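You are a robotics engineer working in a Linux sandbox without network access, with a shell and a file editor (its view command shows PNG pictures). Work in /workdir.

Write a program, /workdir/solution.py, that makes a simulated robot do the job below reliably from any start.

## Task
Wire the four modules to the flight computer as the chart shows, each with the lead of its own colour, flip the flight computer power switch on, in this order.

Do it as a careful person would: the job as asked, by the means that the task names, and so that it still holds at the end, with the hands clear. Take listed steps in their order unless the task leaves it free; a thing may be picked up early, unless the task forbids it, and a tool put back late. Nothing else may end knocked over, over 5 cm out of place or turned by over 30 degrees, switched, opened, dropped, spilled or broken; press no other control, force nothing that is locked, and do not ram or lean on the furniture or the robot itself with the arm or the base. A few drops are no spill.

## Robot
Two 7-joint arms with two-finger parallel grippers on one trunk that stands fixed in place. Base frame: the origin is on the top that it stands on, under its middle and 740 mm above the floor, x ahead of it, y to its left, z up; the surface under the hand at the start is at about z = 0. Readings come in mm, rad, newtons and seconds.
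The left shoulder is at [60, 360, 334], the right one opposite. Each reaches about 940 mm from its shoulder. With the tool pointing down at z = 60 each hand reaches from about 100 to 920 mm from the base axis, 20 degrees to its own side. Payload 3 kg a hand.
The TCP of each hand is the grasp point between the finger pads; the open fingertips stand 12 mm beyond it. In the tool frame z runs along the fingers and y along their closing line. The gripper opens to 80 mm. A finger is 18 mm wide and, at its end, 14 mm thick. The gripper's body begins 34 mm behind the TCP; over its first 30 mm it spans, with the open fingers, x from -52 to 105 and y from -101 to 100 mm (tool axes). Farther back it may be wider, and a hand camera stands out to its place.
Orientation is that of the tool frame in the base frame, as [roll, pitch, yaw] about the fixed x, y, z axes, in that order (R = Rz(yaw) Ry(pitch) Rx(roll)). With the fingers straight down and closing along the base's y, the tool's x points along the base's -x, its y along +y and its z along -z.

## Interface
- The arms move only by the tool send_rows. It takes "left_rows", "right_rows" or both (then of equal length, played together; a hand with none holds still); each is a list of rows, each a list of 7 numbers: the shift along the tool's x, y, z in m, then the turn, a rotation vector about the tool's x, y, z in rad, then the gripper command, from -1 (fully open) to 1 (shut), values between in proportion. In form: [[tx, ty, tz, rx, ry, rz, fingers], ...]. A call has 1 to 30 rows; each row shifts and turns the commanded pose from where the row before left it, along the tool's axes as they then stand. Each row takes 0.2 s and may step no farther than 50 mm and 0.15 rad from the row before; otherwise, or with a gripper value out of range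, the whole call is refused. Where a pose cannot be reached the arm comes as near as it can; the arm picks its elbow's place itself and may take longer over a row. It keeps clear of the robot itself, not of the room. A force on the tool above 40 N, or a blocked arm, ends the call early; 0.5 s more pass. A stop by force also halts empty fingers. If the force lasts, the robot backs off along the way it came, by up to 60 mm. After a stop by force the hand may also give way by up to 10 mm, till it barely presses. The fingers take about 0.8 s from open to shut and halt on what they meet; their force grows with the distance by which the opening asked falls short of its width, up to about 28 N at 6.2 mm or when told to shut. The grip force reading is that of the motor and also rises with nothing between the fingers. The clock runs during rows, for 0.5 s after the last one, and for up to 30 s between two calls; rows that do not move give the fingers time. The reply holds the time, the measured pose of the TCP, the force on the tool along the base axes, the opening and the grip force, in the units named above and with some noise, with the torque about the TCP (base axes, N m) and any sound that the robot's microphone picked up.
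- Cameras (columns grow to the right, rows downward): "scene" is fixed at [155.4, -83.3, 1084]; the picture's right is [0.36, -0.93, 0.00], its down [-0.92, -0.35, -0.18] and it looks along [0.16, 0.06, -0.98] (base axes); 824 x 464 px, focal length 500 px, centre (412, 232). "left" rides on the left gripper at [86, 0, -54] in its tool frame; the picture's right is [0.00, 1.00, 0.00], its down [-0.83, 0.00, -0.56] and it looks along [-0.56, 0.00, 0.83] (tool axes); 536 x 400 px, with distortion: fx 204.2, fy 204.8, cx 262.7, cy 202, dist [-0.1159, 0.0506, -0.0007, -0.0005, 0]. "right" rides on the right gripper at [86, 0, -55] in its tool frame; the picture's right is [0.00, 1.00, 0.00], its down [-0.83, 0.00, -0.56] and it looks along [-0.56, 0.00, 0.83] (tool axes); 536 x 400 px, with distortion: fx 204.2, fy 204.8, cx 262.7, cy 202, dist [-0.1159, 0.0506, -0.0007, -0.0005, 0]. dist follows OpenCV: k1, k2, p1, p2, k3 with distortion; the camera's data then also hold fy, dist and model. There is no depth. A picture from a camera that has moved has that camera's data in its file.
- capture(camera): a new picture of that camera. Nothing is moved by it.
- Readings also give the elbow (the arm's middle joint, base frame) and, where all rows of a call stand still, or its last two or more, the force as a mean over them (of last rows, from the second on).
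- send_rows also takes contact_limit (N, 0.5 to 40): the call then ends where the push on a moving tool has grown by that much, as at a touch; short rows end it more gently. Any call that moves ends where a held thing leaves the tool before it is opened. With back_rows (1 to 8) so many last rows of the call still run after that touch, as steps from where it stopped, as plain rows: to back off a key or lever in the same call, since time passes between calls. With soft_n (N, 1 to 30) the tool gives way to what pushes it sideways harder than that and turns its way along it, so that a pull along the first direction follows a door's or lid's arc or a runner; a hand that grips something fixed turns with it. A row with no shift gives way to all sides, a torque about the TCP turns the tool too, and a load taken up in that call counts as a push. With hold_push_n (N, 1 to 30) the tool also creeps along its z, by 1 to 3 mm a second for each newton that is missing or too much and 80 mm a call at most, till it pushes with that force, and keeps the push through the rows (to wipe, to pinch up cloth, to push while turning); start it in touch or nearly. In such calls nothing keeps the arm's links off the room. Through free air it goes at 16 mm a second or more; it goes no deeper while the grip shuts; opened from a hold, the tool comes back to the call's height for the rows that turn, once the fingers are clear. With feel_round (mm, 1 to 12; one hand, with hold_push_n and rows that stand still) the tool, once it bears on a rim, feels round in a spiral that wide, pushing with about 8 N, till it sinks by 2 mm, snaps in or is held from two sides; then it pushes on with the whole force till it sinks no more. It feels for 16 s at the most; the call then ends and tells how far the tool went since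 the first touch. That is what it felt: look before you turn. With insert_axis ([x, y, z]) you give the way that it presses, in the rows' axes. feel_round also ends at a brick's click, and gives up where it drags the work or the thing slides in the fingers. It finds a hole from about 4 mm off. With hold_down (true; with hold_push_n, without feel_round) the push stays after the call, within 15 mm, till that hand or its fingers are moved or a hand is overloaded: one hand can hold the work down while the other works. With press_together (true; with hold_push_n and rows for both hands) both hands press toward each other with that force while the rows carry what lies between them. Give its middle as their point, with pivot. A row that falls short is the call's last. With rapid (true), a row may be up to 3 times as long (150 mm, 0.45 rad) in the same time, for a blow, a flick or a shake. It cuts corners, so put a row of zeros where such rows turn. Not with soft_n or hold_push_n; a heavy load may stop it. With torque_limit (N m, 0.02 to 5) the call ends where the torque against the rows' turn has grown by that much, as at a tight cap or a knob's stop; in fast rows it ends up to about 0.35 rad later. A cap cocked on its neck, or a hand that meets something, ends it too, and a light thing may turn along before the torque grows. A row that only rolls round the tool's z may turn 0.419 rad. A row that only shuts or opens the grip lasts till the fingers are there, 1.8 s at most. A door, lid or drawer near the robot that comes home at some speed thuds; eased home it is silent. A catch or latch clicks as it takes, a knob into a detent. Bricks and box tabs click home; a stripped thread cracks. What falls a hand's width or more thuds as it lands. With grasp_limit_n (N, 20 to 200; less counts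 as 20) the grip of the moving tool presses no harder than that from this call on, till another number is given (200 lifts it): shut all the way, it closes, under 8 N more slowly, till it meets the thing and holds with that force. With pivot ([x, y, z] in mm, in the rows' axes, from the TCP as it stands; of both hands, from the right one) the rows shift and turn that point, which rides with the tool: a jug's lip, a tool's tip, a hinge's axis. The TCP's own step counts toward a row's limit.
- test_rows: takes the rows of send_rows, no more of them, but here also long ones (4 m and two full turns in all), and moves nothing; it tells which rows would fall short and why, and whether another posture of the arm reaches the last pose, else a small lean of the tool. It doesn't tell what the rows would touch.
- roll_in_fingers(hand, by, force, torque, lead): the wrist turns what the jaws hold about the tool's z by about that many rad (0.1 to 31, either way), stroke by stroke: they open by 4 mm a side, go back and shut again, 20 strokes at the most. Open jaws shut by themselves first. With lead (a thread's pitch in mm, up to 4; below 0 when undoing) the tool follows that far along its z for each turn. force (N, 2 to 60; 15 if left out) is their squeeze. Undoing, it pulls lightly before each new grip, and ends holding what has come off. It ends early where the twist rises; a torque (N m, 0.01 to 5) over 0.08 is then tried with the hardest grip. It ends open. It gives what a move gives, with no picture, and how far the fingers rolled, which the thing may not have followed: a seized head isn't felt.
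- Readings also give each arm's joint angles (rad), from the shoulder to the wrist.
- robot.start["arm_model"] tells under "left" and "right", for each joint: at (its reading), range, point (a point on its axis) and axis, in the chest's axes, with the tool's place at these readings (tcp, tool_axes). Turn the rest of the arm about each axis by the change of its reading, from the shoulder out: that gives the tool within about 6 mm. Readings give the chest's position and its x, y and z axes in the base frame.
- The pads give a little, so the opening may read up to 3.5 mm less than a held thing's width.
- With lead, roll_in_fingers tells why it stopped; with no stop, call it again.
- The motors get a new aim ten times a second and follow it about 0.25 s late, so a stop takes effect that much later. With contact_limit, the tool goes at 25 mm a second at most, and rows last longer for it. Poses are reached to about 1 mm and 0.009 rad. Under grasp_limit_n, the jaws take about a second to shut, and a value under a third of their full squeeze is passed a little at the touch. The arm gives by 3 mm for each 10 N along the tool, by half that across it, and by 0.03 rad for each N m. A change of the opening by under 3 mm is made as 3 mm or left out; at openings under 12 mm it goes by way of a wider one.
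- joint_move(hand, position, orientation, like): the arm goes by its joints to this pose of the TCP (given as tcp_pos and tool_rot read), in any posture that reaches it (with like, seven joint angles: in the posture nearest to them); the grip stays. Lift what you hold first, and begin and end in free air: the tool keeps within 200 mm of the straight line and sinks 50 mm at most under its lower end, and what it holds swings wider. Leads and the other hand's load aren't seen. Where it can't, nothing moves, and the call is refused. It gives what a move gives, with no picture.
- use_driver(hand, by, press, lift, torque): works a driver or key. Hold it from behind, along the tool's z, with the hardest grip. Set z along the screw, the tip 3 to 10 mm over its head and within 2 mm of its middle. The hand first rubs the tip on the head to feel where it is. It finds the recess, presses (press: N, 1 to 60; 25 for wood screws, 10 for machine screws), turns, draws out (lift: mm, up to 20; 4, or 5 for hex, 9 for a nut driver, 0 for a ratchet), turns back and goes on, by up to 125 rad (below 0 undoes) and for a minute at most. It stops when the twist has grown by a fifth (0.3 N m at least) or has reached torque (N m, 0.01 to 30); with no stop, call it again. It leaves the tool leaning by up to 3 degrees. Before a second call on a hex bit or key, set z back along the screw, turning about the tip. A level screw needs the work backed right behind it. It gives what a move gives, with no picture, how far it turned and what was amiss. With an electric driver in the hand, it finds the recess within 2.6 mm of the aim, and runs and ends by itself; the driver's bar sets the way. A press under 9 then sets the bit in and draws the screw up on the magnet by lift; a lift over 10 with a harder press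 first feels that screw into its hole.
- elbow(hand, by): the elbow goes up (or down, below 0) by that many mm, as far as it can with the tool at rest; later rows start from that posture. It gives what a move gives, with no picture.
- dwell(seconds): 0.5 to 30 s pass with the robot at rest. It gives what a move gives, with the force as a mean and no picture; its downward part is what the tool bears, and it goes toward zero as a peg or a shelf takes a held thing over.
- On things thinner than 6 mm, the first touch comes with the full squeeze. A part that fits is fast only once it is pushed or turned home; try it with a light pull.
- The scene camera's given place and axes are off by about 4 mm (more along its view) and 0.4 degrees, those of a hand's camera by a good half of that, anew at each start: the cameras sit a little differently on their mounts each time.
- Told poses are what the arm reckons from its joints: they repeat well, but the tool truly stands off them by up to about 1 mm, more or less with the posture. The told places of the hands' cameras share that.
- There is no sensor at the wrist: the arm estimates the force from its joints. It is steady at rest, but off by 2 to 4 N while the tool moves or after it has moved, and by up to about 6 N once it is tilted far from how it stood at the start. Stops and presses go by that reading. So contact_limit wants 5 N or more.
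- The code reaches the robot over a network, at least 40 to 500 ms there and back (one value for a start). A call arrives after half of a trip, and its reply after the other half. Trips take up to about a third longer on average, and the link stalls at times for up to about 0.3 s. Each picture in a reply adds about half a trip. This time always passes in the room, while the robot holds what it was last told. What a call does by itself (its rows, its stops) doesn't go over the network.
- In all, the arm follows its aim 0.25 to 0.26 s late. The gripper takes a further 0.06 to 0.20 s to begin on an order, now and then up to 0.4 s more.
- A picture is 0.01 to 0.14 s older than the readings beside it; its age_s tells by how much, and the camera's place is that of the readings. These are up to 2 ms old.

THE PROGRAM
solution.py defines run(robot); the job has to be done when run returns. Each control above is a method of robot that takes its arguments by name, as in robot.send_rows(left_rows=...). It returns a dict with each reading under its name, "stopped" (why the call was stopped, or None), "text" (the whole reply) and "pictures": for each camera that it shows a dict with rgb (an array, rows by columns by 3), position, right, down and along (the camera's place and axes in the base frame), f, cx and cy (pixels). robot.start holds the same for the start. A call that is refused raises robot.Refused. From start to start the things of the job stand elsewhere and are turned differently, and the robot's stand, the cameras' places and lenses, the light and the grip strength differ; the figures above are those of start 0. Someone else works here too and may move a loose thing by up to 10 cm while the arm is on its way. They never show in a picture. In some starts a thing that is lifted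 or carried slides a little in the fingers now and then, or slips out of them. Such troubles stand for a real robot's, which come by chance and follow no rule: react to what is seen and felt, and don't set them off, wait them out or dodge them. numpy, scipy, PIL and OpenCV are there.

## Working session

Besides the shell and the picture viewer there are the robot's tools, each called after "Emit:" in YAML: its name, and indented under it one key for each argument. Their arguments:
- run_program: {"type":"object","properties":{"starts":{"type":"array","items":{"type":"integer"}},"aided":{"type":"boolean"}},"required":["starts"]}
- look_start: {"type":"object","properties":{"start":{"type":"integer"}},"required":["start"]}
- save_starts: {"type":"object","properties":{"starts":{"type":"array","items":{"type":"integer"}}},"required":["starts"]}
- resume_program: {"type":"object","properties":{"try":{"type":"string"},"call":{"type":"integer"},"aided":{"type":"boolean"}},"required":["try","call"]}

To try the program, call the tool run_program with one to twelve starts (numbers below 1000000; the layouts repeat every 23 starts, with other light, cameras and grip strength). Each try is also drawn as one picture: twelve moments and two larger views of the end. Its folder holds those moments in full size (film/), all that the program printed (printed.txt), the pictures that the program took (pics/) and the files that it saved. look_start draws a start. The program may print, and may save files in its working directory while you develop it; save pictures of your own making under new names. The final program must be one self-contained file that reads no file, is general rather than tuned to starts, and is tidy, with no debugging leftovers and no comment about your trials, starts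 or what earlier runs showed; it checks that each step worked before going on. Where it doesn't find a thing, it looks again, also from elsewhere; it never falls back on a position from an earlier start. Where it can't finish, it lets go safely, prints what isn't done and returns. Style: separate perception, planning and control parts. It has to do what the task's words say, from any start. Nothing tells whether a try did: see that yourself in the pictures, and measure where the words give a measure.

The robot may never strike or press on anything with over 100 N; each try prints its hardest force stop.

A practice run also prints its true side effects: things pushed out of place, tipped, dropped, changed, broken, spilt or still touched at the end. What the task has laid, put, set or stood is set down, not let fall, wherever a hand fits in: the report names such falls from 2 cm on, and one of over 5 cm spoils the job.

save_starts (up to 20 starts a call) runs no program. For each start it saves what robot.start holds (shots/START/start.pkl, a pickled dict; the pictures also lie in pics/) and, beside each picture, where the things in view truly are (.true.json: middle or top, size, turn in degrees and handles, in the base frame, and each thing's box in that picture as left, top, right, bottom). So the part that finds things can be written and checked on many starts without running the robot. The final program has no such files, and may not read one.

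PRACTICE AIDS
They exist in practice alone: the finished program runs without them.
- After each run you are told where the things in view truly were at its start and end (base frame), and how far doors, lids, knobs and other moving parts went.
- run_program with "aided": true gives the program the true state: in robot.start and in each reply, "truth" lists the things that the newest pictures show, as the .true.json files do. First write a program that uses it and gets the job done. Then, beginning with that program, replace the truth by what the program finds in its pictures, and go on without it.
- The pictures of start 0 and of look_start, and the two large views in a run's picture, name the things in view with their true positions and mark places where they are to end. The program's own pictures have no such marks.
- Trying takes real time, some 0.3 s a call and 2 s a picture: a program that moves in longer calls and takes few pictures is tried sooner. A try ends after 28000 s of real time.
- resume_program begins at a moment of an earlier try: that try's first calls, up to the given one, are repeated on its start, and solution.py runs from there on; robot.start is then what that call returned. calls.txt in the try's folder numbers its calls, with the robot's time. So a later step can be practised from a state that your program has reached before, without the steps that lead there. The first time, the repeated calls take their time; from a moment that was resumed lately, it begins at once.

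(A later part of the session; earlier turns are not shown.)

```bash
cd /workdir && cat src/c_perception.py
```

```text
def read_chart(view, frame):
    """The port of each colour, from the lines under the computer's box on the chart; or None."""
    axes = np.array([[0, -1.0, 0], [-0.3, 0, -0.954]]) @ frame.R.T
    flat = lambda image: view.patch(image, frame((185, 0, 230)), axes, (640, 360), 2.0)
    value = flat(view.hsv[..., 2])
    paper = cv2.dilate(cv2.blur(flat(view.white), (5, 5)), np.ones((121, 121), np.uint8))
    coloured = np.max([flat(view.tint(colour)) for colour in COLOURS], axis=0) > 1.4
    dark = ((value < 0.55 * paper) & ~coloured).astype(np.uint8)
    _, _, stats, _ = cv2.connectedComponentsWithStats(cv2.morphologyEx(dark, cv2.MORPH_OPEN, np.ones((3, 3))))
    for left, top, width, height, area in stats[1:]:
        if not (120 < width < 460 and 1.5 < width / height < 3.5 and area > 0.5 * width * height):
            continue
        band = np.s_[top + height + round(0.03 * width):top + height + round(0.12 * width), left:left + width]
        places = {}
        for colour in COLOURS:
            line = flat(view.tint(colour))[band].sum(0) / (0.09 * width)
            if line.max() > 0.6:
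                across = np.median(np.flatnonzero(line > 0.6 * line.max())) / width
                places[colour] = (across - 0.5) / 0.147 + (len(PORTS) - 1) / 2
        note('chart', {c: round(float(p), 2) for c, p in places.items()})
        ports = {colour: round(p) for colour, p in places.items() if abs(p - round(p)) < 0.35}
        if len(set(ports.values()) & set(range(len(PORTS)))) == len(COLOURS):
            return ports
    return None


# ------------------------------------------------------------------------------------ plugs

def outline_marks(view, colour, pose, body, reach):
    """Points of a plug's outline, its normals in the picture, and where the picture has the edge."""
    corners = view.project(pose(body))
    hull = cv2.convexHull(corners.astype(np.float32), returnPoints=False).ravel()
    points, normals = [], []
    for a, b in zip(hull, np.roll(hull, -1)):
        side = corners[b] - corners[a]
        count = round(np.linalg.norm(body[b] - body[a]) / 2)
        if np.linalg.norm(side) > 2 and count > 1:
            normal = np.array([side[1], -side[0]]) / np.linalg.norm(side)
            points += [body[a] + (body[b] - body[a]) * (k + 0.5) / count for k in range(count)]
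            normals += [normal * np.sign(normal @ (corners[a] - corners.mean(0)))] * count
    points, normals = np.reshape(points, (-1, 3)), np.reshape(normals, (-1, 2))
    uv = view.project(pose(points))
    shown = sample(~(view.blocked | view.cover([pose(PLUG_BOOT)] + view.modules.get(colour, []))), uv) > 0.99
    points, normals, uv = points[shown], normals[shown], uv[shown]

    steps = np.arange(-reach - 2, reach + 2.01, 0.25)
    profile = sample(view.tint(colour), uv[:, None] + steps[None, :, None] * normals[:, None])
    sums = np.cumsum(profile, axis=1)
    inner, outer = (sums[:, 8:-8] - sums[:, :-16]) / 8, (sums[:, 15:-1] - sums[:, 7:-9]) / 8
    best = (inner - outer - 0.4 * (steps[8:-8] / reach) ** 2).argmax(1)
    rows = np.arange(len(uv))
    found = (inner[rows, best] > 1.1) & (outer[rows, best] < 0.62 * inner[rows, best])
    return points, normals, np.where(found, (uv * normals).sum(1) + steps[8:-8][best], np.nan)


def fit_plug(views, colour, guess, spread, body=PLUG_BODY):
    """A plug's pose from its outline, and the share of the outline that agrees with it.

    spread tells how far each of the six parts of the pose may be expected to lie from the guess."""
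    spread, twist = np.array(spread, float), np.zeros(6)

    def gaps(twist):
        pose = guess.nudged(twist)
        return np.concatenate([(view.project(pose(points)) * normals).sum(1) - edges
                               for view, (points, normals, edges) in zip(views, marks)])

    for reach in (7, 4, 2, 2):
        marks = [outline_marks(view, colour, guess.nudged(twist), body, reach) for view in views]
        if np.isfinite(gaps(twist)).sum() < 5:
            return guess, 0.0
        robust = lambda t: np.arctan(np.nan_to_num(gaps(t)) * 2 / reach) * reach / 2
        twist = least_squares(lambda t: np.r_[robust(t), t / spread], twist, x_scale=spread, max_nfev=12).x
    return guess.nudged(twist), np.mean(np.abs(np.nan_to_num(gaps(twist), nan=9)) < 1.0)


def plug_heading(view, colour, middle):
    """The heading of a plug, from its shape and from the black boot and the cable behind it."""
    yaws = np.radians(np.arange(0, 360, 6))
    poses = [level(middle, yaw) for yaw in yaws]
    look = lambda image, points: sample(image, view.project(np.array([pose(points) for pose in poses]))).mean(1)
    own = np.minimum(view.tint(colour), 1.5) / 1.5
    black = np.clip(1 - view.hsv[..., 2] / np.median(look(view.hsv[..., 2], [(0, 25, 0)])), 0, 1) * (1 - own)
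    score = (look(own, box((-11, 11), (-7, 7), (6,))) - look(own, box((-8, 0, 8), (-15, 15), (0,)))
             + 1.5 * look(black, box((-21, -18), (0,), (1,))) + look(own, box((-28, -32), (0,), (-1,))))
    return yaws[score.argmax()]


@dataclass
class Plug:
    pose: Frame
    quality: float
    on_side: bool = False

    @property
    def level(self):
        """Its pose, taken as flat on the table."""
        return level((*self.pose.p[:2], PLUG_HALF[2]), self.pose.yaw)


LYING = (20, 20, 0.7, 0.03, 0.04, 0.5)


def measure_plug(views, colour, guess):
    """The plug that lies on the table about here, flat or on its side."""
    flat = Plug(*fit_plug(views, colour, level((*guess.p[:2], PLUG_HALF[2]), guess.yaw), LYING))
    if flat.quality > 0.85:
        return flat
    upright = level((*guess.p[:2], PLUG_HALF[1]), guess.yaw)
    side = Plug(*fit_plug(views, colour, upright, LYING, PLUG_BODY[:, [0, 2, 1]]), on_side=True)
    return side if side.quality > flat.quality + 0.1 else flat


def sits_at(views, colour, seat):
    """Does a plug of this colour sit at this pose, in the view that shows the place best?"""
    views = [view for view in views if view.sees(seat(box((-30, -5), (-12, 12), (0,)))).all()]
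    if not views:
        return False
    view = min(views, key=lambda view: np.linalg.norm(view.pose.p - seat.p))
    pose, quality = fit_plug([view], colour, seat, (3, 1, 0.5, 0.03, 0.03, 0.08))
    note('sits', colour, seat.p.round(), seat.inv(pose.p), quality)
    return quality > 0.5 and np.linalg.norm(pose.p - seat.p) < 4


# ------------------------------------------------------------------------------------ leads

CABLE_STEP = 5.0


@dataclass
class Lead:
    """What shows of a lead: its cable from end to end, and the loose plug at either end, if seen."""
    cable: np.ndarray
    plugs: list

    def plug_place(self, end):
        """Where the plug at this end is, or must be if it is hidden."""
        if self.plugs[end]:
            return self.plugs[end].pose.p[:2]
        tip, inner = self.cable[[0, 3] if end == 0 else [-1, -4]]
        return tip + 35 * (tip - inner) / np.linalg.norm(tip - inner)


class TableMap:
    """The table from above, each place taken from the view that shows it best."""
    CELL = 1.5

    def __init__(self, views, solids, x_range, y_range):
        self.views = views
        self.corner = np.array([x_range[0], y_range[0]], float)
        x, y = np.meshgrid(np.arange(*x_range, self.CELL), np.arange(*y_range, self.CELL), indexing='ij')
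        ground = np.stack([x, y, np.full_like(x, 4.0)], -1)
        self.tints = {colour: np.zeros(x.shape, np.float32) for colour in COLOURS}
        self.source, least = np.full(x.shape, -1), np.full(x.shape, np.inf)
        for index, view in enumerate(views):
            uv, ray = view.project(ground), ground - view.pose.p
            cost = (ray ** 2).sum(-1) / np.abs(ray[..., 2]) * np.interp(view.margin(uv), (20, 50), (3, 1))
            better = (sample(~(view.blocked | view.cover(solids, 2)), uv) > 0.99) & (cost < least)
            self.source[better], least[better] = index, cost[better]
            for colour in COLOURS:
                self.tints[colour][better] = sample(view.tint(colour), uv[better])
        self.masks = {colour: tint > 1 for colour, tint in self.tints.items()}
        disc = cv2.getStructuringElement(cv2.MORPH_ELLIPSE, (7, 7))
        self.thick = {colour: cv2.morphologyEx(mask.astype(np.uint8), cv2.MORPH_OPEN, disc)
                      for colour, mask in self.masks.items()}

    def cells(self, points):
        """Pixel positions in the map's arrays."""
        return ((np.asarray(points)[..., :2] - self.corner) / self.CELL)[..., ::-1]

    def places(self, mask):
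        return np.argwhere(mask) * self.CELL + self.corner

    def distance_to(self, mask):
        """A function that tells how far points are from the nearest cell of the mask."""
        distances = distance_transform_edt(~mask) * self.CELL if mask.any() else np.full(mask.shape, 1e3)
        return lambda points: sample(distances, self.cells(points))

    def plugs(self, colour):
        """The plugs of this colour that lie in the open."""
        count, blobs, stats, middles = cv2.connectedComponentsWithStats(self.thick[colour])
        found = []
        for k in range(1, count):
            if 250 < stats[k, cv2.CC_STAT_AREA] * self.CELL ** 2 < 1500:
                middle = np.r_[middles[k][::-1] * self.CELL + self.corner, PLUG_HALF[2]]
                view = self.views[np.bincount(self.source[blobs == k]).argmax()]
                middle += (view.pose.p - middle) * (1, 1, 0) * 3 / view.pose.p[2]
                found.append(measure_plug([view], colour, level(middle, plug_heading(view, colour, middle))))
        return sorted((plug for plug in found if plug.quality > 0.45), key=lambda plug: -plug.quality)

    def lead(self, colour, seats):
        """The lead of this colour, given the poses of those of its plugs that are home; or None."""
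        plugs = self.plugs(colour)[:2 - len(seats)]
        ends = [pose((BOOT_END, 0, 0))[:2] for pose in seats + [plug.pose for plug in plugs]]
        tint = cv2.GaussianBlur(self.tints[colour], (0, 0), 1.0)
        ridge = (tint > 0.55) & (tint > 0.8 * cv2.dilate(tint, np.ones((5, 5), np.uint8)))
        places = self.places(ridge)
        for plug in plugs:
            places = places[(np.abs(plug.pose.inv(np.c_[places, np.zeros(len(places))])[:, :2]) > (22, 14)).any(1)]
        if len(places) < 30:
            return None
        _, group = np.unique(np.floor(places / 4), axis=0, return_inverse=True)
        group = group.ravel()
        nodes = np.stack([np.bincount(group, axis) / np.bincount(group) for axis in places.T], 1)
        nodes = np.r_[np.reshape(ends, (-1, 2)), nodes]
        gaps = cdist(nodes, nodes)
        costs = np.where(gaps < 70, np.maximum(gaps, gaps ** 2 / 6), 0)

        def farthest(start):
            reach = dijkstra(np.where(gaps < 40, gaps, 0), indices=start)
            return int(np.where(np.isfinite(reach), reach, -1).argmax())

        first = 0 if ends else farthest(int((gaps < 60).sum(1).argmax()))
        last = 1 if len(ends) == 2 else farthest(first)
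        before = dijkstra(costs, indices=first, return_predecessors=True)[1]
        if before[last] < 0:
            last, plugs = farthest(first), plugs[:max(0, 1 - len(seats))]
        path = [last]
        while path[-1] != first:
            path.append(before[path[-1]])
        return Lead(even_curve(nodes[path[::-1]]), ([None] * len(seats) + plugs + [None, None])[:2])


def even_curve(points, step=CABLE_STEP):
    """A smoothed curve through the points, with even steps."""
    along = np.r_[0, np.cumsum(np.linalg.norm(np.diff(points, axis=0), axis=1))]
    curve = np.stack([np.interp(np.arange(0, along[-1] + step / 2, step), along, axis) for axis in points.T], 1)
    curve[1:-1] = (curve[:-2] + curve[1:-1] + curve[2:]) / 3
    return curve


def find_switch(views, frame):
    """The middle of the switch's red cap on top of the computer, in the rig's frame; or None."""
    grid = np.stack(np.meshgrid(np.arange(15, 85.0), np.arange(-100, 100.0), np.arange(58, 92.0)), -1).reshape(-1, 3)
    for view in views:
        grid = grid[sample(view.tint('red'), view.project(frame(grid))) > 1.5]
    return grid.mean(0) if 300 < len(grid) < 9000 else None
```

```bash
cd /workdir && cat src/d_planning.py
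```

```text
# =============================================================================================
# Planning
# =============================================================================================

CARRY_Z = 58.0          # the hand's height with a plug: over the leads, yet a short way to fall
CARRY_LEAN = -0.2       # so the camera sees the held plug against the table
STAND_OFF = 100.0       # how far before the rig a plug is carried
CLEARANCE = 4.0         # the least gap between the hand and the rig
CABLE_LENGTH = 420.0


@dataclass
class Socket:
    name: str
    colour: str
    y: float
    on_module: bool
    filled: bool = False

    @property
    def seat(self):
        """The pose, in the rig's frame, of a plug that is home."""
        return Frame((-PLUG_HALF[0], self.y, SOCKET_Z))


def filled_box(corners, step):
    """Points on the faces of the box round these corners."""
    low, high = corners.min(0), corners.max(0)
    points = box(*[np.linspace(a, b, int((b - a) / step) + 2) for a, b in zip(low, high)])
    return points[(np.isclose(points, low) | np.isclose(points, high)).any(1)]


@lru_cache
def hand_points(opening):
    fingers = finger_parts(opening)
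    return np.concatenate([filled_box(part, 10) for part in [PALM] + HAND_FITTINGS]
                          + [filled_box(tip, 5) for tip in fingers[:2]] + fingers)


@dataclass
class Rig:
    frame: Frame
    sockets: list

    def pair(self, colour):
        return sorted((socket for socket in self.sockets if socket.colour == colour), key=lambda socket: socket.y)

    def span(self, colour):
        return np.ptp([socket.y for socket in self.pair(colour)])

    def seats(self, colour):
        """The poses of the plugs of this colour that are home."""
        return [self.frame @ socket.seat for socket in self.pair(colour) if socket.filled]

    def unwired(self):
        """The colours still to be wired.  Slack leads go first: later ones cannot pull them taut."""
        return sorted((colour for colour in COLOURS if len(self.seats(colour)) < 2), key=self.span)

    def depth(self, point):
        """How far a point lies beyond the rig's front line."""
        return self.frame.inv((*point[:2], 0))[0]

    def boxes(self):
        """The solids of the rig and of the plugs that are home, in the rig's frame."""
        parts = [COMPUTER] + COMPUTER_TOP
        for socket in self.sockets:
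            if socket.on_module:
                parts += [part + (0, socket.y, 0) for part in (MODULE, MODULE_TOP[socket.colour])]
            if socket.filled:
                parts.append(socket.seat(box(*np.outer(PLUG_HALF, (-1, 1)))))
        return parts

    def solids(self):
        return [self.frame(part) for part in self.boxes()]

    def modules(self):
        return {s.colour: [self.frame(MODULE + (0, s.y, 0))] for s in self.sockets if s.on_module}

    def clears(self, tools, opening, gap=CLEARANCE):
        """Does the hand keep clear of the rig at all of these poses?"""
        points = self.frame.inv(np.concatenate([tool(hand_points(opening)) for tool in tools]))
        points = points[points[:, 0] > -2 * PLUG_HALF[0] - gap]
        outside = [np.maximum(part.min(0) - points, points - part.max(0)) for part in self.boxes()]
        return bool((np.linalg.norm(np.maximum(outside, 0), axis=-1) > gap).all())


def strain(sign, tools):
    """The cost of leaving the easy reach of the left (1) or right (-1) arm on the way through these poses."""
    wrists = np.array([tool((0, 0, -WRIST_BEHIND)) for tool in tools]) - SHOULDER * (1, sign, 1)
    wrists = np.concatenate([wrists[:1], *np.linspace(wrists[:-1], wrists[1:], 8)])
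    reach = np.hypot(np.hypot(wrists[:, 0], wrists[:, 1]) - WRIST_INWARD, wrists[:, 2])
    excess = max(EASY_REACH[0] - reach.min(), reach.max() - EASY_REACH[1], 0)
    return 1.5 * excess + 10 * max(excess - 33, 0) + 0.05 * max(-sign * tools[-1].p[1], 0)


def approach(tool):
    """The way down to a low tool pose.  It begins far enough out for the arm to pass its own shoulder."""
    x, y = tool.p[:2]
    return [hand((max(x, 400), y, 160), tool.yaw), hand((x, y, 75), tool.yaw, CARRY_LEAN / 2)]


def carry_path(rig, tool, y):
    """The way of the hand from a plug that it has taken to the place before the rig at y."""
    lifted = tool.at_height(CARRY_Z)
    back = lifted.shifted(rig.frame.R[:, 0] * min(-STAND_OFF - rig.depth(tool.p), 0))
    return [lifted, hand(back.p, tool.yaw, CARRY_LEAN), rig.frame @ hand((-STAND_OFF, y, CARRY_Z), lean=CARRY_LEAN)]


@dataclass
class Grip:
    """A way to hold a plug."""
    back: float         # the pads' middle lies so far behind the plug's
    floor: float        # the fingertips stay so far above the plug's underside
    opening: float      # for coming and going
    widths: tuple       # what the opening reads when the hold is right
    play: tuple         # how far the held plug may be from where it is meant, as a twist
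    lean: float = 0.0

    @property
    def tool(self):
        """The tool's pose in the plug's frame."""
        above_tips = FINGERTIP * np.cos(self.lean) + FINGER_HALF_WIDTH * abs(np.sin(self.lean))
        x = -self.back - (above_tips - 4) * np.tan(self.lean)
        return hand((x, 0, self.floor + above_tips - PLUG_HALF[2]), lean=self.lean)


BY_BODY = Grip(8.0, 5.2, 31.0, (17.5, 20.3), (2.0, 0.5, 1.2, 0.01, 0.04, 0.02))
BY_BOOT = Grip(24.3, 2.8, 17.0, (3.8, 7.6), (2.0, 1.0, 1.0, 0.04, 0.05, 0.06))


def body_grips(*leans):
    return [replace(BY_BODY, lean=lean) for lean in leans]


def grips_for(rig, socket):
    """The grips with which a plug goes into this socket; by its boot where a neighbour leaves no room."""
    pushed = rig.frame @ socket.seat.shifted((2, 0, 0))
    return [grip for grip in body_grips(0, 0.14, 0.28) if rig.clears([pushed @ grip.tool], grip.opening)] or [BY_BOOT]


class Room:
    """The free room on the table round one lead."""

    def __init__(self, table, rig, colour):
        self.rig, self.colour = rig, colour
        others = [c for c in COLOURS if c != colour]
        self.to_cables = table.distance_to(np.any([table.tints[c] > 0.85 for c in others], axis=0))
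        self.to_plugs = table.distance_to(np.any([table.thick[c] for c in others], axis=0))

    @staticmethod
    def footprint(tool, opening):
        """Points of the table that the fingers stand on or sweep as they close."""
        reach = opening / 2 + FINGER_THICKNESS
        return tool(box(np.linspace(-9, 9, 5), np.linspace(-reach, reach, 15), (FINGERTIP,)))

    def suits(self, pose, grip):
        """Can a plug that lies here be taken with this grip?"""
        tool = pose @ grip.tool
        fingers = self.footprint(tool, grip.opening)
        return (self.to_plugs(fingers).min() > 2
                and self.to_cables(pose(box((-12, -6, 0, 6, 12), (-6, 0, 6), (0,)))).min() > 2
                and (grip.floor > 2 * CABLE_RADIUS or self.to_cables(fingers).min() > 1.5)
                and self.rig.clears([tool, approach(tool)[-1]], grip.opening))

    def crowding(self, pose):
        """The cost of a plug's lying here: 0 with room all round."""
        tool = pose @ BY_BODY.tool
        points = np.r_[self.footprint(tool, BY_BODY.opening), pose(box((-30, 22), (-8, 8), (0,)))]
        palm = self.rig.frame.inv(tool(PALM))[:, 0].max()
        return (3 * max(12 - self.to_cables(points).min(), 0) + 4 * max(18 - self.to_plugs(points).min(), 0)
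                + 4 * max(palm + 22, 0))

    def within_tether(self, point, used=0.0):
        """Does the cable, less a used length, reach this point from the plug that is home?"""
        return all(np.linalg.norm(point[:2] - seat((BOOT_END, 0, 0))[:2]) < CABLE_LENGTH - used
                   for seat in self.rig.seats(self.colour))

    def spot(self, socket):
        """A free place near this socket to set a plug down, from where an arm can put it in."""
        frame, grip = self.rig.frame, grips_for(self.rig, socket)[0]
        spots = [frame @ Frame((x, socket.y + y, PLUG_HALF[2]))
                 for x in np.arange(-200, -65, 12) for y in np.arange(-144, 145, 12)]

        def cost(spot):
            tools = [spot @ grip.tool, approach(spot @ grip.tool)[-1], frame @ socket.seat @ grip.tool]
            return (self.crowding(spot) + 0.25 * np.linalg.norm(spot.p - frame((-90, socket.y, 0)))
                    + min(strain(sign, tools) for sign in (1, -1)) + 1e3 * (not self.within_tether(spot.p, 50)))

        return min(spots, key=cost)


@dataclass
class Carry:
    """Take a plug and put it into a socket; with no socket, or failing that, set it down on a spot."""
    cost: float
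    sign: int
    tools: list
    start: Frame
    grip: Grip
    socket: Socket
    spot: Frame


@dataclass
class Drag:
    """Pinch a cable and draw it along, and its plug with it."""
    cost: float
    sign: int
    tools: list
    start: Frame
    end: Frame


def pairings(rig, lead, colour):
    """The ends of the lead with the sockets that they may go into next, and the cost of each choice."""
    sockets = rig.pair(colour)
    if rig.seats(colour):
        return [(1, socket, 0.0) for socket in sockets if not socket.filled]
    ends = np.c_[lead.cable[[0, -1]], (0, 0)]
    slack = rig.span(colour) < CABLE_LENGTH / 2
    choices = []
    for rank, end in enumerate(np.argsort(rig.frame.inv(ends)[:, 1])):
        for place, socket in enumerate(sockets):
            towed = np.linalg.norm(ends[1 - end] - rig.frame((-STAND_OFF, socket.y, 0))) - 0.9 * CABLE_LENGTH
            if slack or rank == place:
                choices.append((end, socket, 0.5 * max(towed, 0) + 20 * (rank != place)))
    return choices


def plan_carries(room, plug, socket, cost):
    """The ways to bring a plug that lies in the open to its socket, or else to a better place."""
    rig, pose, spot = room.rig, plug.level, room.spot(socket)
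    choices = [(grip, socket) for grip in grips_for(rig, socket)] + [(grip, None) for grip in body_grips(0, 0.28, -0.28)]
    for grip, goal in choices:
        if not room.suits(pose, grip):
            continue
        tool = pose @ grip.tool
        tools = approach(tool) + [tool] + carry_path(rig, tool, socket.y)
        if goal:
            tools += [rig.frame @ socket.seat.shifted((x, 0, 0)) @ grip.tool for x in (-25, 0)]
        else:
            tools[-1:] = [spot.at_height(CARRY_Z - 10) @ grip.tool, spot @ grip.tool]
        for sign in (1, -1):
            total = cost + 100 * (goal is None) + 30 * abs(grip.lean) + strain(sign, tools)
            yield Carry(total, sign, tools, pose, grip, goal, spot)


PINCH_OPENING = 18.0
PINCH_Z = FINGERTIP + 0.6
DRAG_Z = 34.0


def trail(plug, start, end):
    """Where a plug comes to lie when its cable is drawn from start to end."""
    length = np.linalg.norm(plug - start)
    for point in np.linspace(start, end, 20):
        plug = point + (plug - point) * min(length / np.linalg.norm(plug - point), 1)
    return level((*plug, PLUG_HALF[2]), np.arctan2(*(plug - end)[::-1]))


def plan_pinches(room, cable):
    """The best places to pinch the cable near its start: their cost, length along the cable and tool pose."""
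    pinches = []
    for k in range(3, min(len(cable) - 6, 50)):
        heading = np.arctan2(*(cable[k - 2] - cable[k + 2])[::-1])
        rest = np.r_[cable[:max(k - 6, 0)], cable[k + 7:]]
        choices = []
        for turn in (0, -0.35, 0.35, np.pi, np.pi - 0.35, np.pi + 0.35):
            tool = hand((*cable[k], PINCH_Z), heading + turn)
            fingers = room.footprint(tool, PINCH_OPENING)
            free = min(room.to_cables(fingers).min(), cdist(fingers[:, :2], rest).min() - CABLE_RADIUS)
            if abs(tool.yaw) < 2.0 and free > 2 and room.rig.clears([tool], PINCH_OPENING, CLEARANCE + 3):
                cost = 1.5 * CABLE_STEP * k / 5 + 12 * abs(np.sin(turn)) + 3 * max(8 - free, 0) + 3 * abs(tool.yaw)
                choices.append((cost, CABLE_STEP * k, tool))
        if choices:
            pinches.append(min(choices, key=lambda pinch: pinch[0]))
    return sorted(pinches, key=lambda pinch: pinch[0])[:24:3]


def plan_drags(room, lead, end):
    """The ways to draw a plug into the open by its cable."""
    rig, plug = room.rig, lead.plug_place(end)
    for cost, length, tool in plan_pinches(room, lead.cable if end == 0 else lead.cable[::-1]):
        start = tool.p[:2]
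        back = np.arctan2(*(start - plug)[::-1])
        turns = np.arange(-20, 21, 20) if rig.depth(plug) > -15 else np.arange(-120, 121, 20)
        goals = []
        for turn, way in itertools.product(np.radians(turns), range(40, 221, 20)):
            goal = start + way * np.array([np.cos(back + turn), np.sin(back + turn)])
            if rig.depth(goal) < -270 or not room.within_tether(goal, length + 20):
                continue
            lies = trail(plug, start, goal)
            last = hand((*goal, DRAG_Z), tool.yaw + np.clip(wrap(lies.yaw - back - np.pi), -0.8, 0.8))
            if rig.depth(goal) < -110 or rig.clears([last.at_height(PINCH_Z)], PINCH_OPENING):
                goals.append((0.15 * way + 12 * wrap(lies.yaw - rig.frame.yaw) ** 2 + room.crowding(lies)
                              + 2 * max(30 - np.linalg.norm(lies.p[:2] - plug), 0), last))
        for sign in (1, -1):
            drags = []
            for extra, last in sorted(goals, key=lambda goal: goal[0])[:30]:
                tools = approach(tool) + [tool, tool.at_height(DRAG_Z), last, approach(last)[-1]]
                drags.append(Drag(170 + cost + extra + strain(sign, tools), sign, tools, tool, last))
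            yield from sorted(drags, key=lambda drag: drag.cost)[:1]


def plan_moves(room, lead, done):
    """All moves that bring this lead on, the best first.  What was done from the same place before ranks lower."""
    rig = room.rig
    choices = pairings(rig, lead, room.colour)
    ends = {end for end, _, _ in choices}
    caught = {end for end in ends if rig.depth(lead.plug_place(end)) > -15}
    moves = [move for end in caught or ends for move in plan_drags(room, lead, end)]
    for end, socket, cost in choices:
        if lead.plugs[end] and not lead.plugs[end].on_side:
            moves += plan_carries(room, lead.plugs[end], socket, cost + 400 * bool(caught))

    def rank(move):
        repeats = sum(type(old) is type(move) and np.linalg.norm(old.start.p - move.start.p) < 8 for old in done)
        return move.cost + 200 * repeats

    return sorted(moves, key=rank)
```

```bash
cd /workdir && cat src/e_control.py src/x_debug.py
```

```text
# =============================================================================================
# Control
# =============================================================================================

class Setback(Exception):
    """A step did not work."""


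class Arm:
    """One arm with its hand and camera."""

    def __init__(self, robot, side):
        self.robot, self.side = robot, side
        self.sign = 1 if side == 'left' else -1
        self.reply = robot.start
        self.upright = list(self.reading('joint angles'))
        self.aside = hand((340, 560 * self.sign, 300))      # where it waits, out of the other's way
        self.command = FULL_OPENING
        self.taken_at = None                                # the pose at which it took what it holds
        self.mount, self.grey, self.rig_frame = np.zeros(6), None, None

    def reading(self, name):
        return self.reply[f'{self.side}_{name}']

    @property
    def pose(self):
        return Frame(self.reading('tcp_pos'), Rotation.from_euler('xyz', self.reading('tool_rot')).as_matrix())

    @property
    def width(self):
        return self.reading('grip_width')

    @property
    def twisted(self):
        return np.abs(np.array(self.reading('joint angles'))[[2, 4]]).max() > 0.8

    def heard(self, sound):
        return any(line.startswith('heard') and sound in line for line in self.reply['text'].splitlines())

    def is_at(self, pose):
        off = pose.inv @ self.pose
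        return np.linalg.norm(off.p) < 5 and Rotation.from_matrix(off.R).magnitude() < 0.06

    def rows(self, poses, step=45.0, turn=0.13):
        """Rows that lead in straight lines from the present pose through these."""
        rows, last = [], self.pose
        for pose in poses:
            rotation = Rotation.from_matrix(last.R.T @ pose.R).as_rotvec()
            count = int(max(np.linalg.norm(pose.p - last.p) / step, np.linalg.norm(rotation) / turn)) + 1
            for k in range(count):
                axes = last.R @ Rotation.from_rotvec(rotation * k / count).as_matrix()
                shift = axes.T @ (pose.p - last.p) / count / 1000
                rows.append([*map(float, shift), *map(float, rotation / count), 1 - 2 * self.command / FULL_OPENING])
            last = pose
        return rows

    def move(self, *poses, step=45.0, **options):
        """Go through these poses; tells whether the last was reached without a stop."""
        rows = self.rows(poses, step)
        for first in range(0, len(rows), 30):
            self.reply = self.robot.send_rows(**{f'{self.side}_rows': rows[first:first + 30]}, **options)
            if self.reply['stopped'] or 'out of reach' in self.reply['text']:
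                return False
        return self.is_at(poses[-1])

    def go(self, *poses, **options):
        if not self.move(*poses, **options):
            raise Setback(f'the {self.side} arm was stopped on its way')

    def settle(self, pose, tolerance=0.4):
        """Come to a pose nearby as exactly as the joints allow."""
        for _ in range(3):
            off = self.pose.inv @ pose
            twist = np.r_[off.p, Rotation.from_matrix(off.R).as_rotvec()]
            if np.abs(twist[:3]).max() < tolerance:
                break
            self.move(self.pose.nudged(0.8 * twist))

    def reaches(self, poses):
        reply = self.robot.test_rows(**{f'{self.side}_rows': self.rows(poses, 1000.0, 1.5)})
        return 'fall short' not in reply['text']

    def untwist(self, pose):
        """Go to a pose in free air by the joints, into the posture nearest to that of the start."""
        angles = Rotation.from_matrix(pose.R).as_euler('xyz')
        with suppress(self.robot.Refused):
            self.reply = self.robot.joint_move(hand=self.side, position=pose.p.tolist(),
                                               orientation=angles.tolist(), like=self.upright)

    def travel(self, pose):
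        """Go to a pose in free air, by the joints if the straight way is barred."""
        if not self.move(pose):
            self.untwist(pose)
        if not self.is_at(pose):
            raise Setback(f'the {self.side} arm found no way')

    def rise(self):
        """Come up from the table; outward first, if the arm is folded too tightly for that."""
        high, low = approach(self.pose)
        if self.pose.p[2] < 120 and not self.move(self.pose.at_height(low.p[2]), low, high):
            self.move(high.at_height(self.pose.p[2]), high, contact_limit=10)

    def fingers(self, opening):
        self.command = opening
        self.move(self.pose)

    def take(self, widths):
        """Shut the fingers on a thing that is about so wide."""
        self.taken_at = self.pose
        self.fingers(0)
        if not widths[0] < self.width < widths[1]:
            raise Setback('the fingers did not close on the lead alone')

    def release(self):
        """Open just enough and lift the fingers off."""
        self.taken_at = None
        self.fingers(self.width + 12)
        self.move(self.pose.shifted((0, 0, 30)), step=15)

    def put_down(self, place):
        """Bring what the hand holds to this place and heading, lower it as it was taken, and release it."""
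        turned = level((*place.p[:2], self.pose.p[2]), place.yaw - self.taken_at.yaw) @ Frame(R=self.taken_at.R)
        if self.width > 1:
            self.move(turned, step=20, contact_limit=10)
            self.move(self.pose.at_height(self.taken_at.p[2] + 1.5), step=4, contact_limit=7)
        self.release()

    def look(self, rig=None):
        view = View(self.robot.capture(camera=self.side)['pictures'][self.side], self.pose, self.width)
        if self.grey is None:
            self.grey = table_grey(view)
        if rig:
            view.modules = rig.modules()
        return view.adjust(self.mount, self.grey)


class Job:
    MOST_MOVES = 48
    MOVES_IN_TURN = 8       # after so many on one lead, the others get their turn

    def __init__(self, robot):
        self.robot = robot
        self.arms = {1: Arm(robot, 'left'), -1: Arm(robot, 'right')}
        self.rig = None
        self.switched_on = False

    # --------------------------------------------------------------------------- both arms

    def move_both(self, pose_for):
        """Bring each arm to its pose in free air, together where that works."""
        poses = {arm: pose_for(arm) for arm in self.arms.values()}
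        rows = [arm.rows([pose]) for arm, pose in poses.items()]
        count = max(map(len, rows))
        if count <= 30:
            left, right = (r + [[0.0] * 6 + r[-1][6:]] * (count - len(r)) for r in rows)
            reply = self.robot.send_rows(left_rows=left, right_rows=right)
            for arm in poses:
                arm.reply = reply
        for arm, pose in poses.items():
            if not arm.is_at(pose):
                arm.travel(pose)

    def look_down(self, frame, x, y, z=230.0, lean=-0.15):
        """A picture by each hand, from y to its own side of the frame."""
        for arm in self.arms.values():
            arm.command = FULL_OPENING
        self.move_both(lambda arm: frame @ hand((x, y * arm.sign, z), lean=lean))
        return [arm.look(self.rig) for arm in self.arms.values()]

    def park(self):
        """Set down whatever is held, and bring both hands up and aside."""
        for arm in self.arms.values():
            if arm.taken_at is not None:
                in_place = self.rig.clears([arm.pose.at_height(arm.taken_at.p[2])], arm.width + 12)
                arm.put_down(arm.pose if in_place else carry_path(self.rig, arm.pose, 0)[1])
            arm.rise()
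        with suppress(Setback):
            if not all(arm.is_at(arm.aside) for arm in self.arms.values()):
                self.move_both(lambda arm: arm.aside)
        for arm in self.arms.values():
            if arm.twisted or not arm.is_at(arm.aside):
                arm.untwist(arm.aside)

    def nearer_arm(self, point):
        return self.arms[1 if point[1] > 0 else -1]

    # ------------------------------------------------------------------ the rig and the chart

    def find_rig(self):
        self.move_both(lambda arm: arm.pose.at_height(max(arm.pose.p[2], 400)))
        self.move_both(lambda arm: hand((400, 220 * arm.sign, 400)))
        for x, y in ((400, 190), (450, 260), (340, 150), (450, 380)):
            frame = find_computer(self.look_down(Frame(), x, y))
            if frame is not None:
                break
        else:
            raise Setback('the flight computer was not found')
        self.park()
        modules, ports = {}, None
        for arm in self.arms.values():
            self.calibrate_arm(arm, frame)
            modules.update(self.find_modules(arm))
            ports = ports or self.read_chart(arm)
            self.park()
        if len(modules) < len(COLOURS) or ports is None:
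            raise Setback('a module was not found' if ports else 'the chart could not be read')
        sockets = [Socket(f'the {colour} module', colour, y, True) for colour, y in modules.items()]
        sockets += [Socket(f'port {PORTS[k]}', colour, PORT_Y[k], False) for colour, k in ports.items()]
        frames = [arm.rig_frame for arm in self.arms.values()]
        self.rig = Rig(level(np.mean([f.p for f in frames], 0), np.mean([f.yaw for f in frames])), sockets)

    def calibrate_arm(self, arm, frame):
        """Fit the arm's camera and the rig's frame, as this arm finds it, to the port labels."""
        s, views = arm.sign, []
        poses = [hand((-30, 90 * s, 150)), hand((-25, 10 * s, 125), -0.7 * s), hand((0, 0, 150), lean=-0.4),
                 hand((-25, -10 * s, 125), 0.7 * s), hand((-30, -90 * s, 150)), hand((-45, 0, 115), lean=0.12)]
        for rise in (0, 35):
            for pose in poses:
                arm.travel(frame @ pose.shifted((0, 0, rise)))
                views.append(arm.look())
            found = calibrate(views, frame, arm.grey)
            if found:
                arm.mount, arm.rig_frame = found
                note('calibrated', arm.side, arm.mount[:3], np.degrees(arm.mount[3:]), arm.rig_frame.p, np.degrees(arm.rig_frame.yaw))
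                return
        raise Setback('the port labels could not be made out')

    def find_modules(self, arm):
        """The places of the modules on this arm's side."""
        modules = {}
        for y in (250, 180, 330):
            arm.travel(arm.rig_frame @ hand((-50, y * arm.sign, 140)))
            seen = find_modules([arm.look()], arm.rig_frame)
            modules = {**{colour: place for colour, place in seen.items() if place * arm.sign > 0}, **modules}
            if len(modules) >= len(COLOURS) / 2:
                break
        return modules

    def read_chart(self, arm):
        for x, y, z in ((0, 0, 410), (-40, 60, 380), (-20, -60, 440)):
            arm.travel(arm.rig_frame @ hand((x, y * arm.sign, z), lean=0.3))
            ports = read_chart(arm.look(), arm.rig_frame)
            if ports:
                return ports
        return None

    # ------------------------------------------------------------------------ the leads

    def check_sockets(self):
        """Look whether each plug that was put in is still home, from close by where in doubt."""
        views = self.look_down(self.rig.frame, -55, 200)
        for socket in self.rig.sockets:
            seat = self.rig.frame @ socket.seat
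            if socket.filled and not sits_at(views, socket.colour, seat):
                self.park()
                arm, socket.filled = self.nearer_arm(seat.p), False
                for pose in (hand((-5, 0, 120), lean=-0.3), hand((-20, 0, 85))):
                    arm.travel(seat @ pose)
                    socket.filled = socket.filled or sits_at([arm.look(self.rig)], socket.colour, seat)
                self.park()
        return views

    def trace(self, colour, views, doubts):
        """Map the table and trace one lead, with more pictures until all of it shows."""
        frame = self.rig.frame
        further = [(-165, 220, 240, -0.35), (-30, 400, 190), (-60, 140, 170)]
        for count in range(len(further) + 1):
            table = TableMap(views, self.rig.solids(), (30, frame.p[0] + 110), (-650, 650))
            lead = table.lead(colour, self.rig.seats(colour))
            whole = lead and CABLE_STEP * len(lead.cable) > 0.7 * CABLE_LENGTH
            if count == len(further) or whole and count >= doubts:
                break
            views = views + self.look_down(frame, *further[count])
        if lead is None or len(lead.cable) < 12:
            raise Setback(f'the {colour} lead was not found')
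        note('lead', colour, len(lead.cable) * 5, [p and (p.pose.p[:2].round().tolist(), round(np.degrees(p.pose.yaw)), round(float(p.quality), 2), p.on_side) for p in lead.plugs], lead.cable[[0, -1]].round().tolist())
        return table, lead

    def look_close(self, arm, near):
        """A map of the table round a point, from where the hand stands."""
        return TableMap([arm.look(self.rig)], self.rig.solids(), *(near[:2, None] + (-70, 70)))

    def pick(self, arm, colour, expected, grip):
        """Look at the plug twice on the way down and take it; gives its pose in the tool's frame."""
        arm.command = grip.opening
        arm.go(*approach(expected @ grip.tool))
        table = self.look_close(arm, expected.p)
        room = Room(table, self.rig, colour)
        seen = [plug.level for plug in table.plugs(colour) if np.linalg.norm(plug.pose.p - expected.p) < 25]
        if not seen or not room.suits(seen[0], grip):
            raise Setback('the plug does not lie free where it was seen')
        arm.go((seen[0] @ grip.tool).shifted((0, 0, 30)), contact_limit=10)
        plug = measure_plug(table.views + [arm.look(self.rig)], colour, seen[0])
        note('pick', plug.pose.p, np.degrees(Rotation.from_matrix(plug.pose.R).as_euler('xyz')), plug.quality, plug.on_side)
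        if plug.quality < 0.5 or plug.on_side:
            raise Setback('the plug does not lie flat')
        tool = plug.level @ grip.tool
        arm.go(tool.shifted((0, 0, 13)), contact_limit=8)
        arm.settle(tool.shifted((0, 0, 13)), 0.7)
        arm.go(tool, step=3, contact_limit=7)
        arm.settle(tool)
        held = Frame(arm.pose.inv(plug.level.p) * (1, 0, 1), grip.tool.inv.R)
        arm.take(grip.widths)
        return held

    def carry(self, arm, grip, tools):
        arm.go(*tools, step=20, contact_limit=10)
        if not grip.widths[0] < arm.width < grip.widths[1]:
            raise Setback('the plug slipped from the fingers')

    def insert(self, arm, socket, grip, held):
        """Line the held plug up with its socket and push it home; tells whether it snapped in."""
        ahead, stand_off = arm.rig_frame.R[:, 0], arm.pose
        for feeling in (False, True):
            view = arm.look(self.rig)
            pose, quality = fit_plug([view], socket.colour, view.tool @ held, grip.play)
            slid = (view.tool @ held).inv @ pose
            note('held', slid.p, np.degrees(Rotation.from_matrix(slid.R).as_rotvec()), quality, arm.width)
            if quality < 0.5 or Rotation.from_matrix(slid.R).magnitude() > 0.15 or np.linalg.norm(slid.p) > 5:
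                return False
            home = arm.rig_frame @ socket.seat @ pose.inv @ view.tool
            before = home.shifted(-15 * ahead)
            arm.go(before.shifted((0, 0, 6) - 12 * ahead), before, step=15, contact_limit=10)
            arm.settle(before, 0.3)
            if feeling:
                arm.move(home.shifted(-10 * ahead))
                arm.move(*[arm.pose] * 10, hold_push_n=22, feel_round=4, insert_axis=(arm.pose.R.T @ ahead).tolist())
            else:
                arm.move(home.shifted(8 * ahead), step=2, contact_limit=22)
            note('push', socket.name, arm.heard('snap'), (arm.pose.p - home.p).round(1))
            if arm.heard('snap'):
                return True
            arm.move(before.shifted(-12 * ahead), step=5)
            self.carry(arm, grip, [stand_off])
        return False

    def do_carry(self, arm, colour, move):
        held = self.pick(arm, colour, move.start, move.grip)
        if move.socket:
            self.carry(arm, move.grip, carry_path(self.rig, arm.pose, move.socket.y))
            if self.insert(arm, move.socket, move.grip, held):
                move.socket.filled = True
                return arm.release()
        else:
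            self.carry(arm, move.grip, carry_path(self.rig, arm.pose, 0)[:2])
        arm.put_down(move.spot @ move.grip.tool)

    def do_drag(self, arm, colour, move):
        arm.command = PINCH_OPENING
        arm.go(*approach(move.start))
        table = self.look_close(arm, move.start.p)
        cable = move.start.inv(np.insert(table.places(table.tints[colour] > 1), 2, 0, axis=1))
        cable = cable[(np.abs(cable[:, :2]) < (6, 11)).all(1)]
        if len(cable) < 5:
            raise Setback('the cable is no longer where it was seen')
        pinch = move.start @ Frame((0, np.median(cable[:, 1]), 0))
        arm.go(pinch.shifted((0, 0, 20)), contact_limit=10)
        arm.go(pinch.shifted((0, 0, 3)), step=4, contact_limit=7)
        arm.move(pinch.shifted((0, 0, -2)), step=0.8, contact_limit=6)
        note('pinch', arm.pose.p)
        arm.move(arm.pose.shifted((0, 0, 0.8)))
        arm.take((1.0, 6.5))
        arm.move(pinch.at_height(DRAG_Z), move.end, step=15, contact_limit=10)
        arm.put_down(arm.pose)

    def wire(self):
        """Look, make the best move and look again, until all plugs are seen to be home."""
        done, turns, doubts = [], dict.fromkeys(COLOURS, 0), 0
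        for count in itertools.count():
            try:
                views = self.check_sockets()
                if not self.rig.unwired() or count == self.MOST_MOVES:
                    return
                colour = min(self.rig.unwired(), key=lambda colour: turns[colour] // self.MOVES_IN_TURN)
                turns[colour] += 1
                table, lead = self.trace(colour, views, doubts // 2)
                self.park()
                moves = plan_moves(Room(table, self.rig, colour), lead, done)
                move = next((move for move in moves[:20] if self.arms[move.sign].reaches(move.tools)), None)
                if move is None:
                    raise Setback(f'the {colour} lead is out of reach')
                note('MOVE', colour, self.arms[move.sign].side, round(move.cost), move.start.p[:2].round(), round(np.degrees(move.start.yaw)), *((move.socket.name if move.socket else move.spot.p[:2].round(), move.grip.back, move.grip.lean) if isinstance(move, Carry) else ('drag', move.end.p[:2].round())))
                done.append(move)
                (self.do_carry if isinstance(move, Carry) else self.do_drag)(self.arms[move.sign], colour, move)
                doubts = 0
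            except Setback as setback:
                note('SETBACK', setback)
                if count >= self.MOST_MOVES:
                    raise
                doubts += 1
            self.park()

    # ----------------------------------------------------------------------- the switch

    def find_switch(self, arm):
        arm.command = FULL_OPENING
        for height in (175, 210):
            views = []
            for pose in (hand((20, 0, height), -0.5), hand((20, -140, height), 0.5), hand((50, -70, height), lean=-0.3)):
                arm.travel(arm.rig_frame @ pose)
                views.append(arm.look())
            cap = find_switch(views, arm.rig_frame)
            note('switch', cap)
            if cap is not None:
                return cap
        raise Setback('the power switch was not found')

    def switch_on(self):
        """Tip the lever over with the shut fingers, and see that it stays there."""
        self.park()
        arm = self.nearer_arm(self.rig.frame(COMPUTER_TOP[1].mean(0)))
        cap = self.find_switch(arm)
        for farther in (0, 2, 4):
            if cap[0] < SWITCH_PIVOT_X:
                arm.command = 0
                start = arm.rig_frame @ hand(cap + (-24, 0, 7))
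                arm.go(start.at_height(140), start.at_height(105))
                arm.go(start, step=8, contact_limit=7)
                arm.move(start.shifted(arm.rig_frame.R[:, 0] * (25 + farther)), step=3, contact_limit=20)
                note('pushed', arm.rig_frame.inv(arm.pose.p), arm.heard('click'))
                arm.move(start, start.at_height(150))
                cap = self.find_switch(arm)
        self.switched_on = cap[0] > SWITCH_PIVOT_X

    def report(self):
        if self.rig is None:
            print('Not done: no lead is wired.')
        for socket in self.rig.sockets if self.rig else []:
            if not socket.filled:
                print(f'Not done: the {socket.colour} lead is not in {socket.name}.')
        print('Done: all leads are wired and the power is on.' if self.switched_on else 'Not done: the power is not on.')


def run(robot):
    job = Job(robot)
    try:
        job.find_rig()
        job.wire()
        if not job.rig.unwired():
            job.switch_on()
    except (Setback, robot.Refused) as reason:
        print(f'Stopped: {reason}.')
    job.park()
    job.report()


import pickle, time, traceback
np.set_printoptions(precision=2, suppress=True, linewidth=170)
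_CAP, _N = 900, [0]
def note(*a):
    if a[0] == 'survey':
        return
    a = [round(float(x), 2) if isinstance(x, (float, np.floating)) else x for x in a]
    with open('log.txt', 'a') as f: print('#%d' % _N[0], *a, file=f)
class _Rec:
    def __init__(s, robot):
        s._r, s.start, s.Refused = robot, robot.start, robot.Refused
        s._keep('start', {}, robot.start)
    def _keep(s, name, kw, r):
        d = dict(r)
        if d.get('pictures'):
            d['pictures'] = {c: {k: (cv2.imencode('.png', np.ascontiguousarray(v))[1] if k == 'rgb' else v) for k, v in p.items()} for c, p in d['pictures'].items() if name != 'start'}
        with open('rec.pkl', 'ab') as f: pickle.dump((name, kw, d), f)
    def __getattr__(s, name):
        def call(**kw):
            _N[0] += 1
            try: r = getattr(s._r, name)(**kw)
            except s.Refused as e:
                s._keep(name, kw, {'refused': str(e)}); note('REFUSED', name, e); raise
            s._keep(name, kw, r)
            ex = [l[:260] for l in r['text'].split('\n') if not l.startswith(('left_', 'right_', 'chest', 'time_s', 'every row', 'stops so far', 'taken')) and 'joints allow' not in l]
            if ex: note('  .', name, r.get('time_s'), *ex)
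            if (r.get('time_s') or 0) > _CAP: raise SystemExit('time cap')
            return r
        return call
_run = run
def run(robot):
    t = time.time()
    try: _run(_Rec(robot))
    except BaseException:
        note('CRASH', traceback.format_exc()); print('CRASH', traceback.format_exc()[-400:])
    note('END', round(time.time() - t))
```

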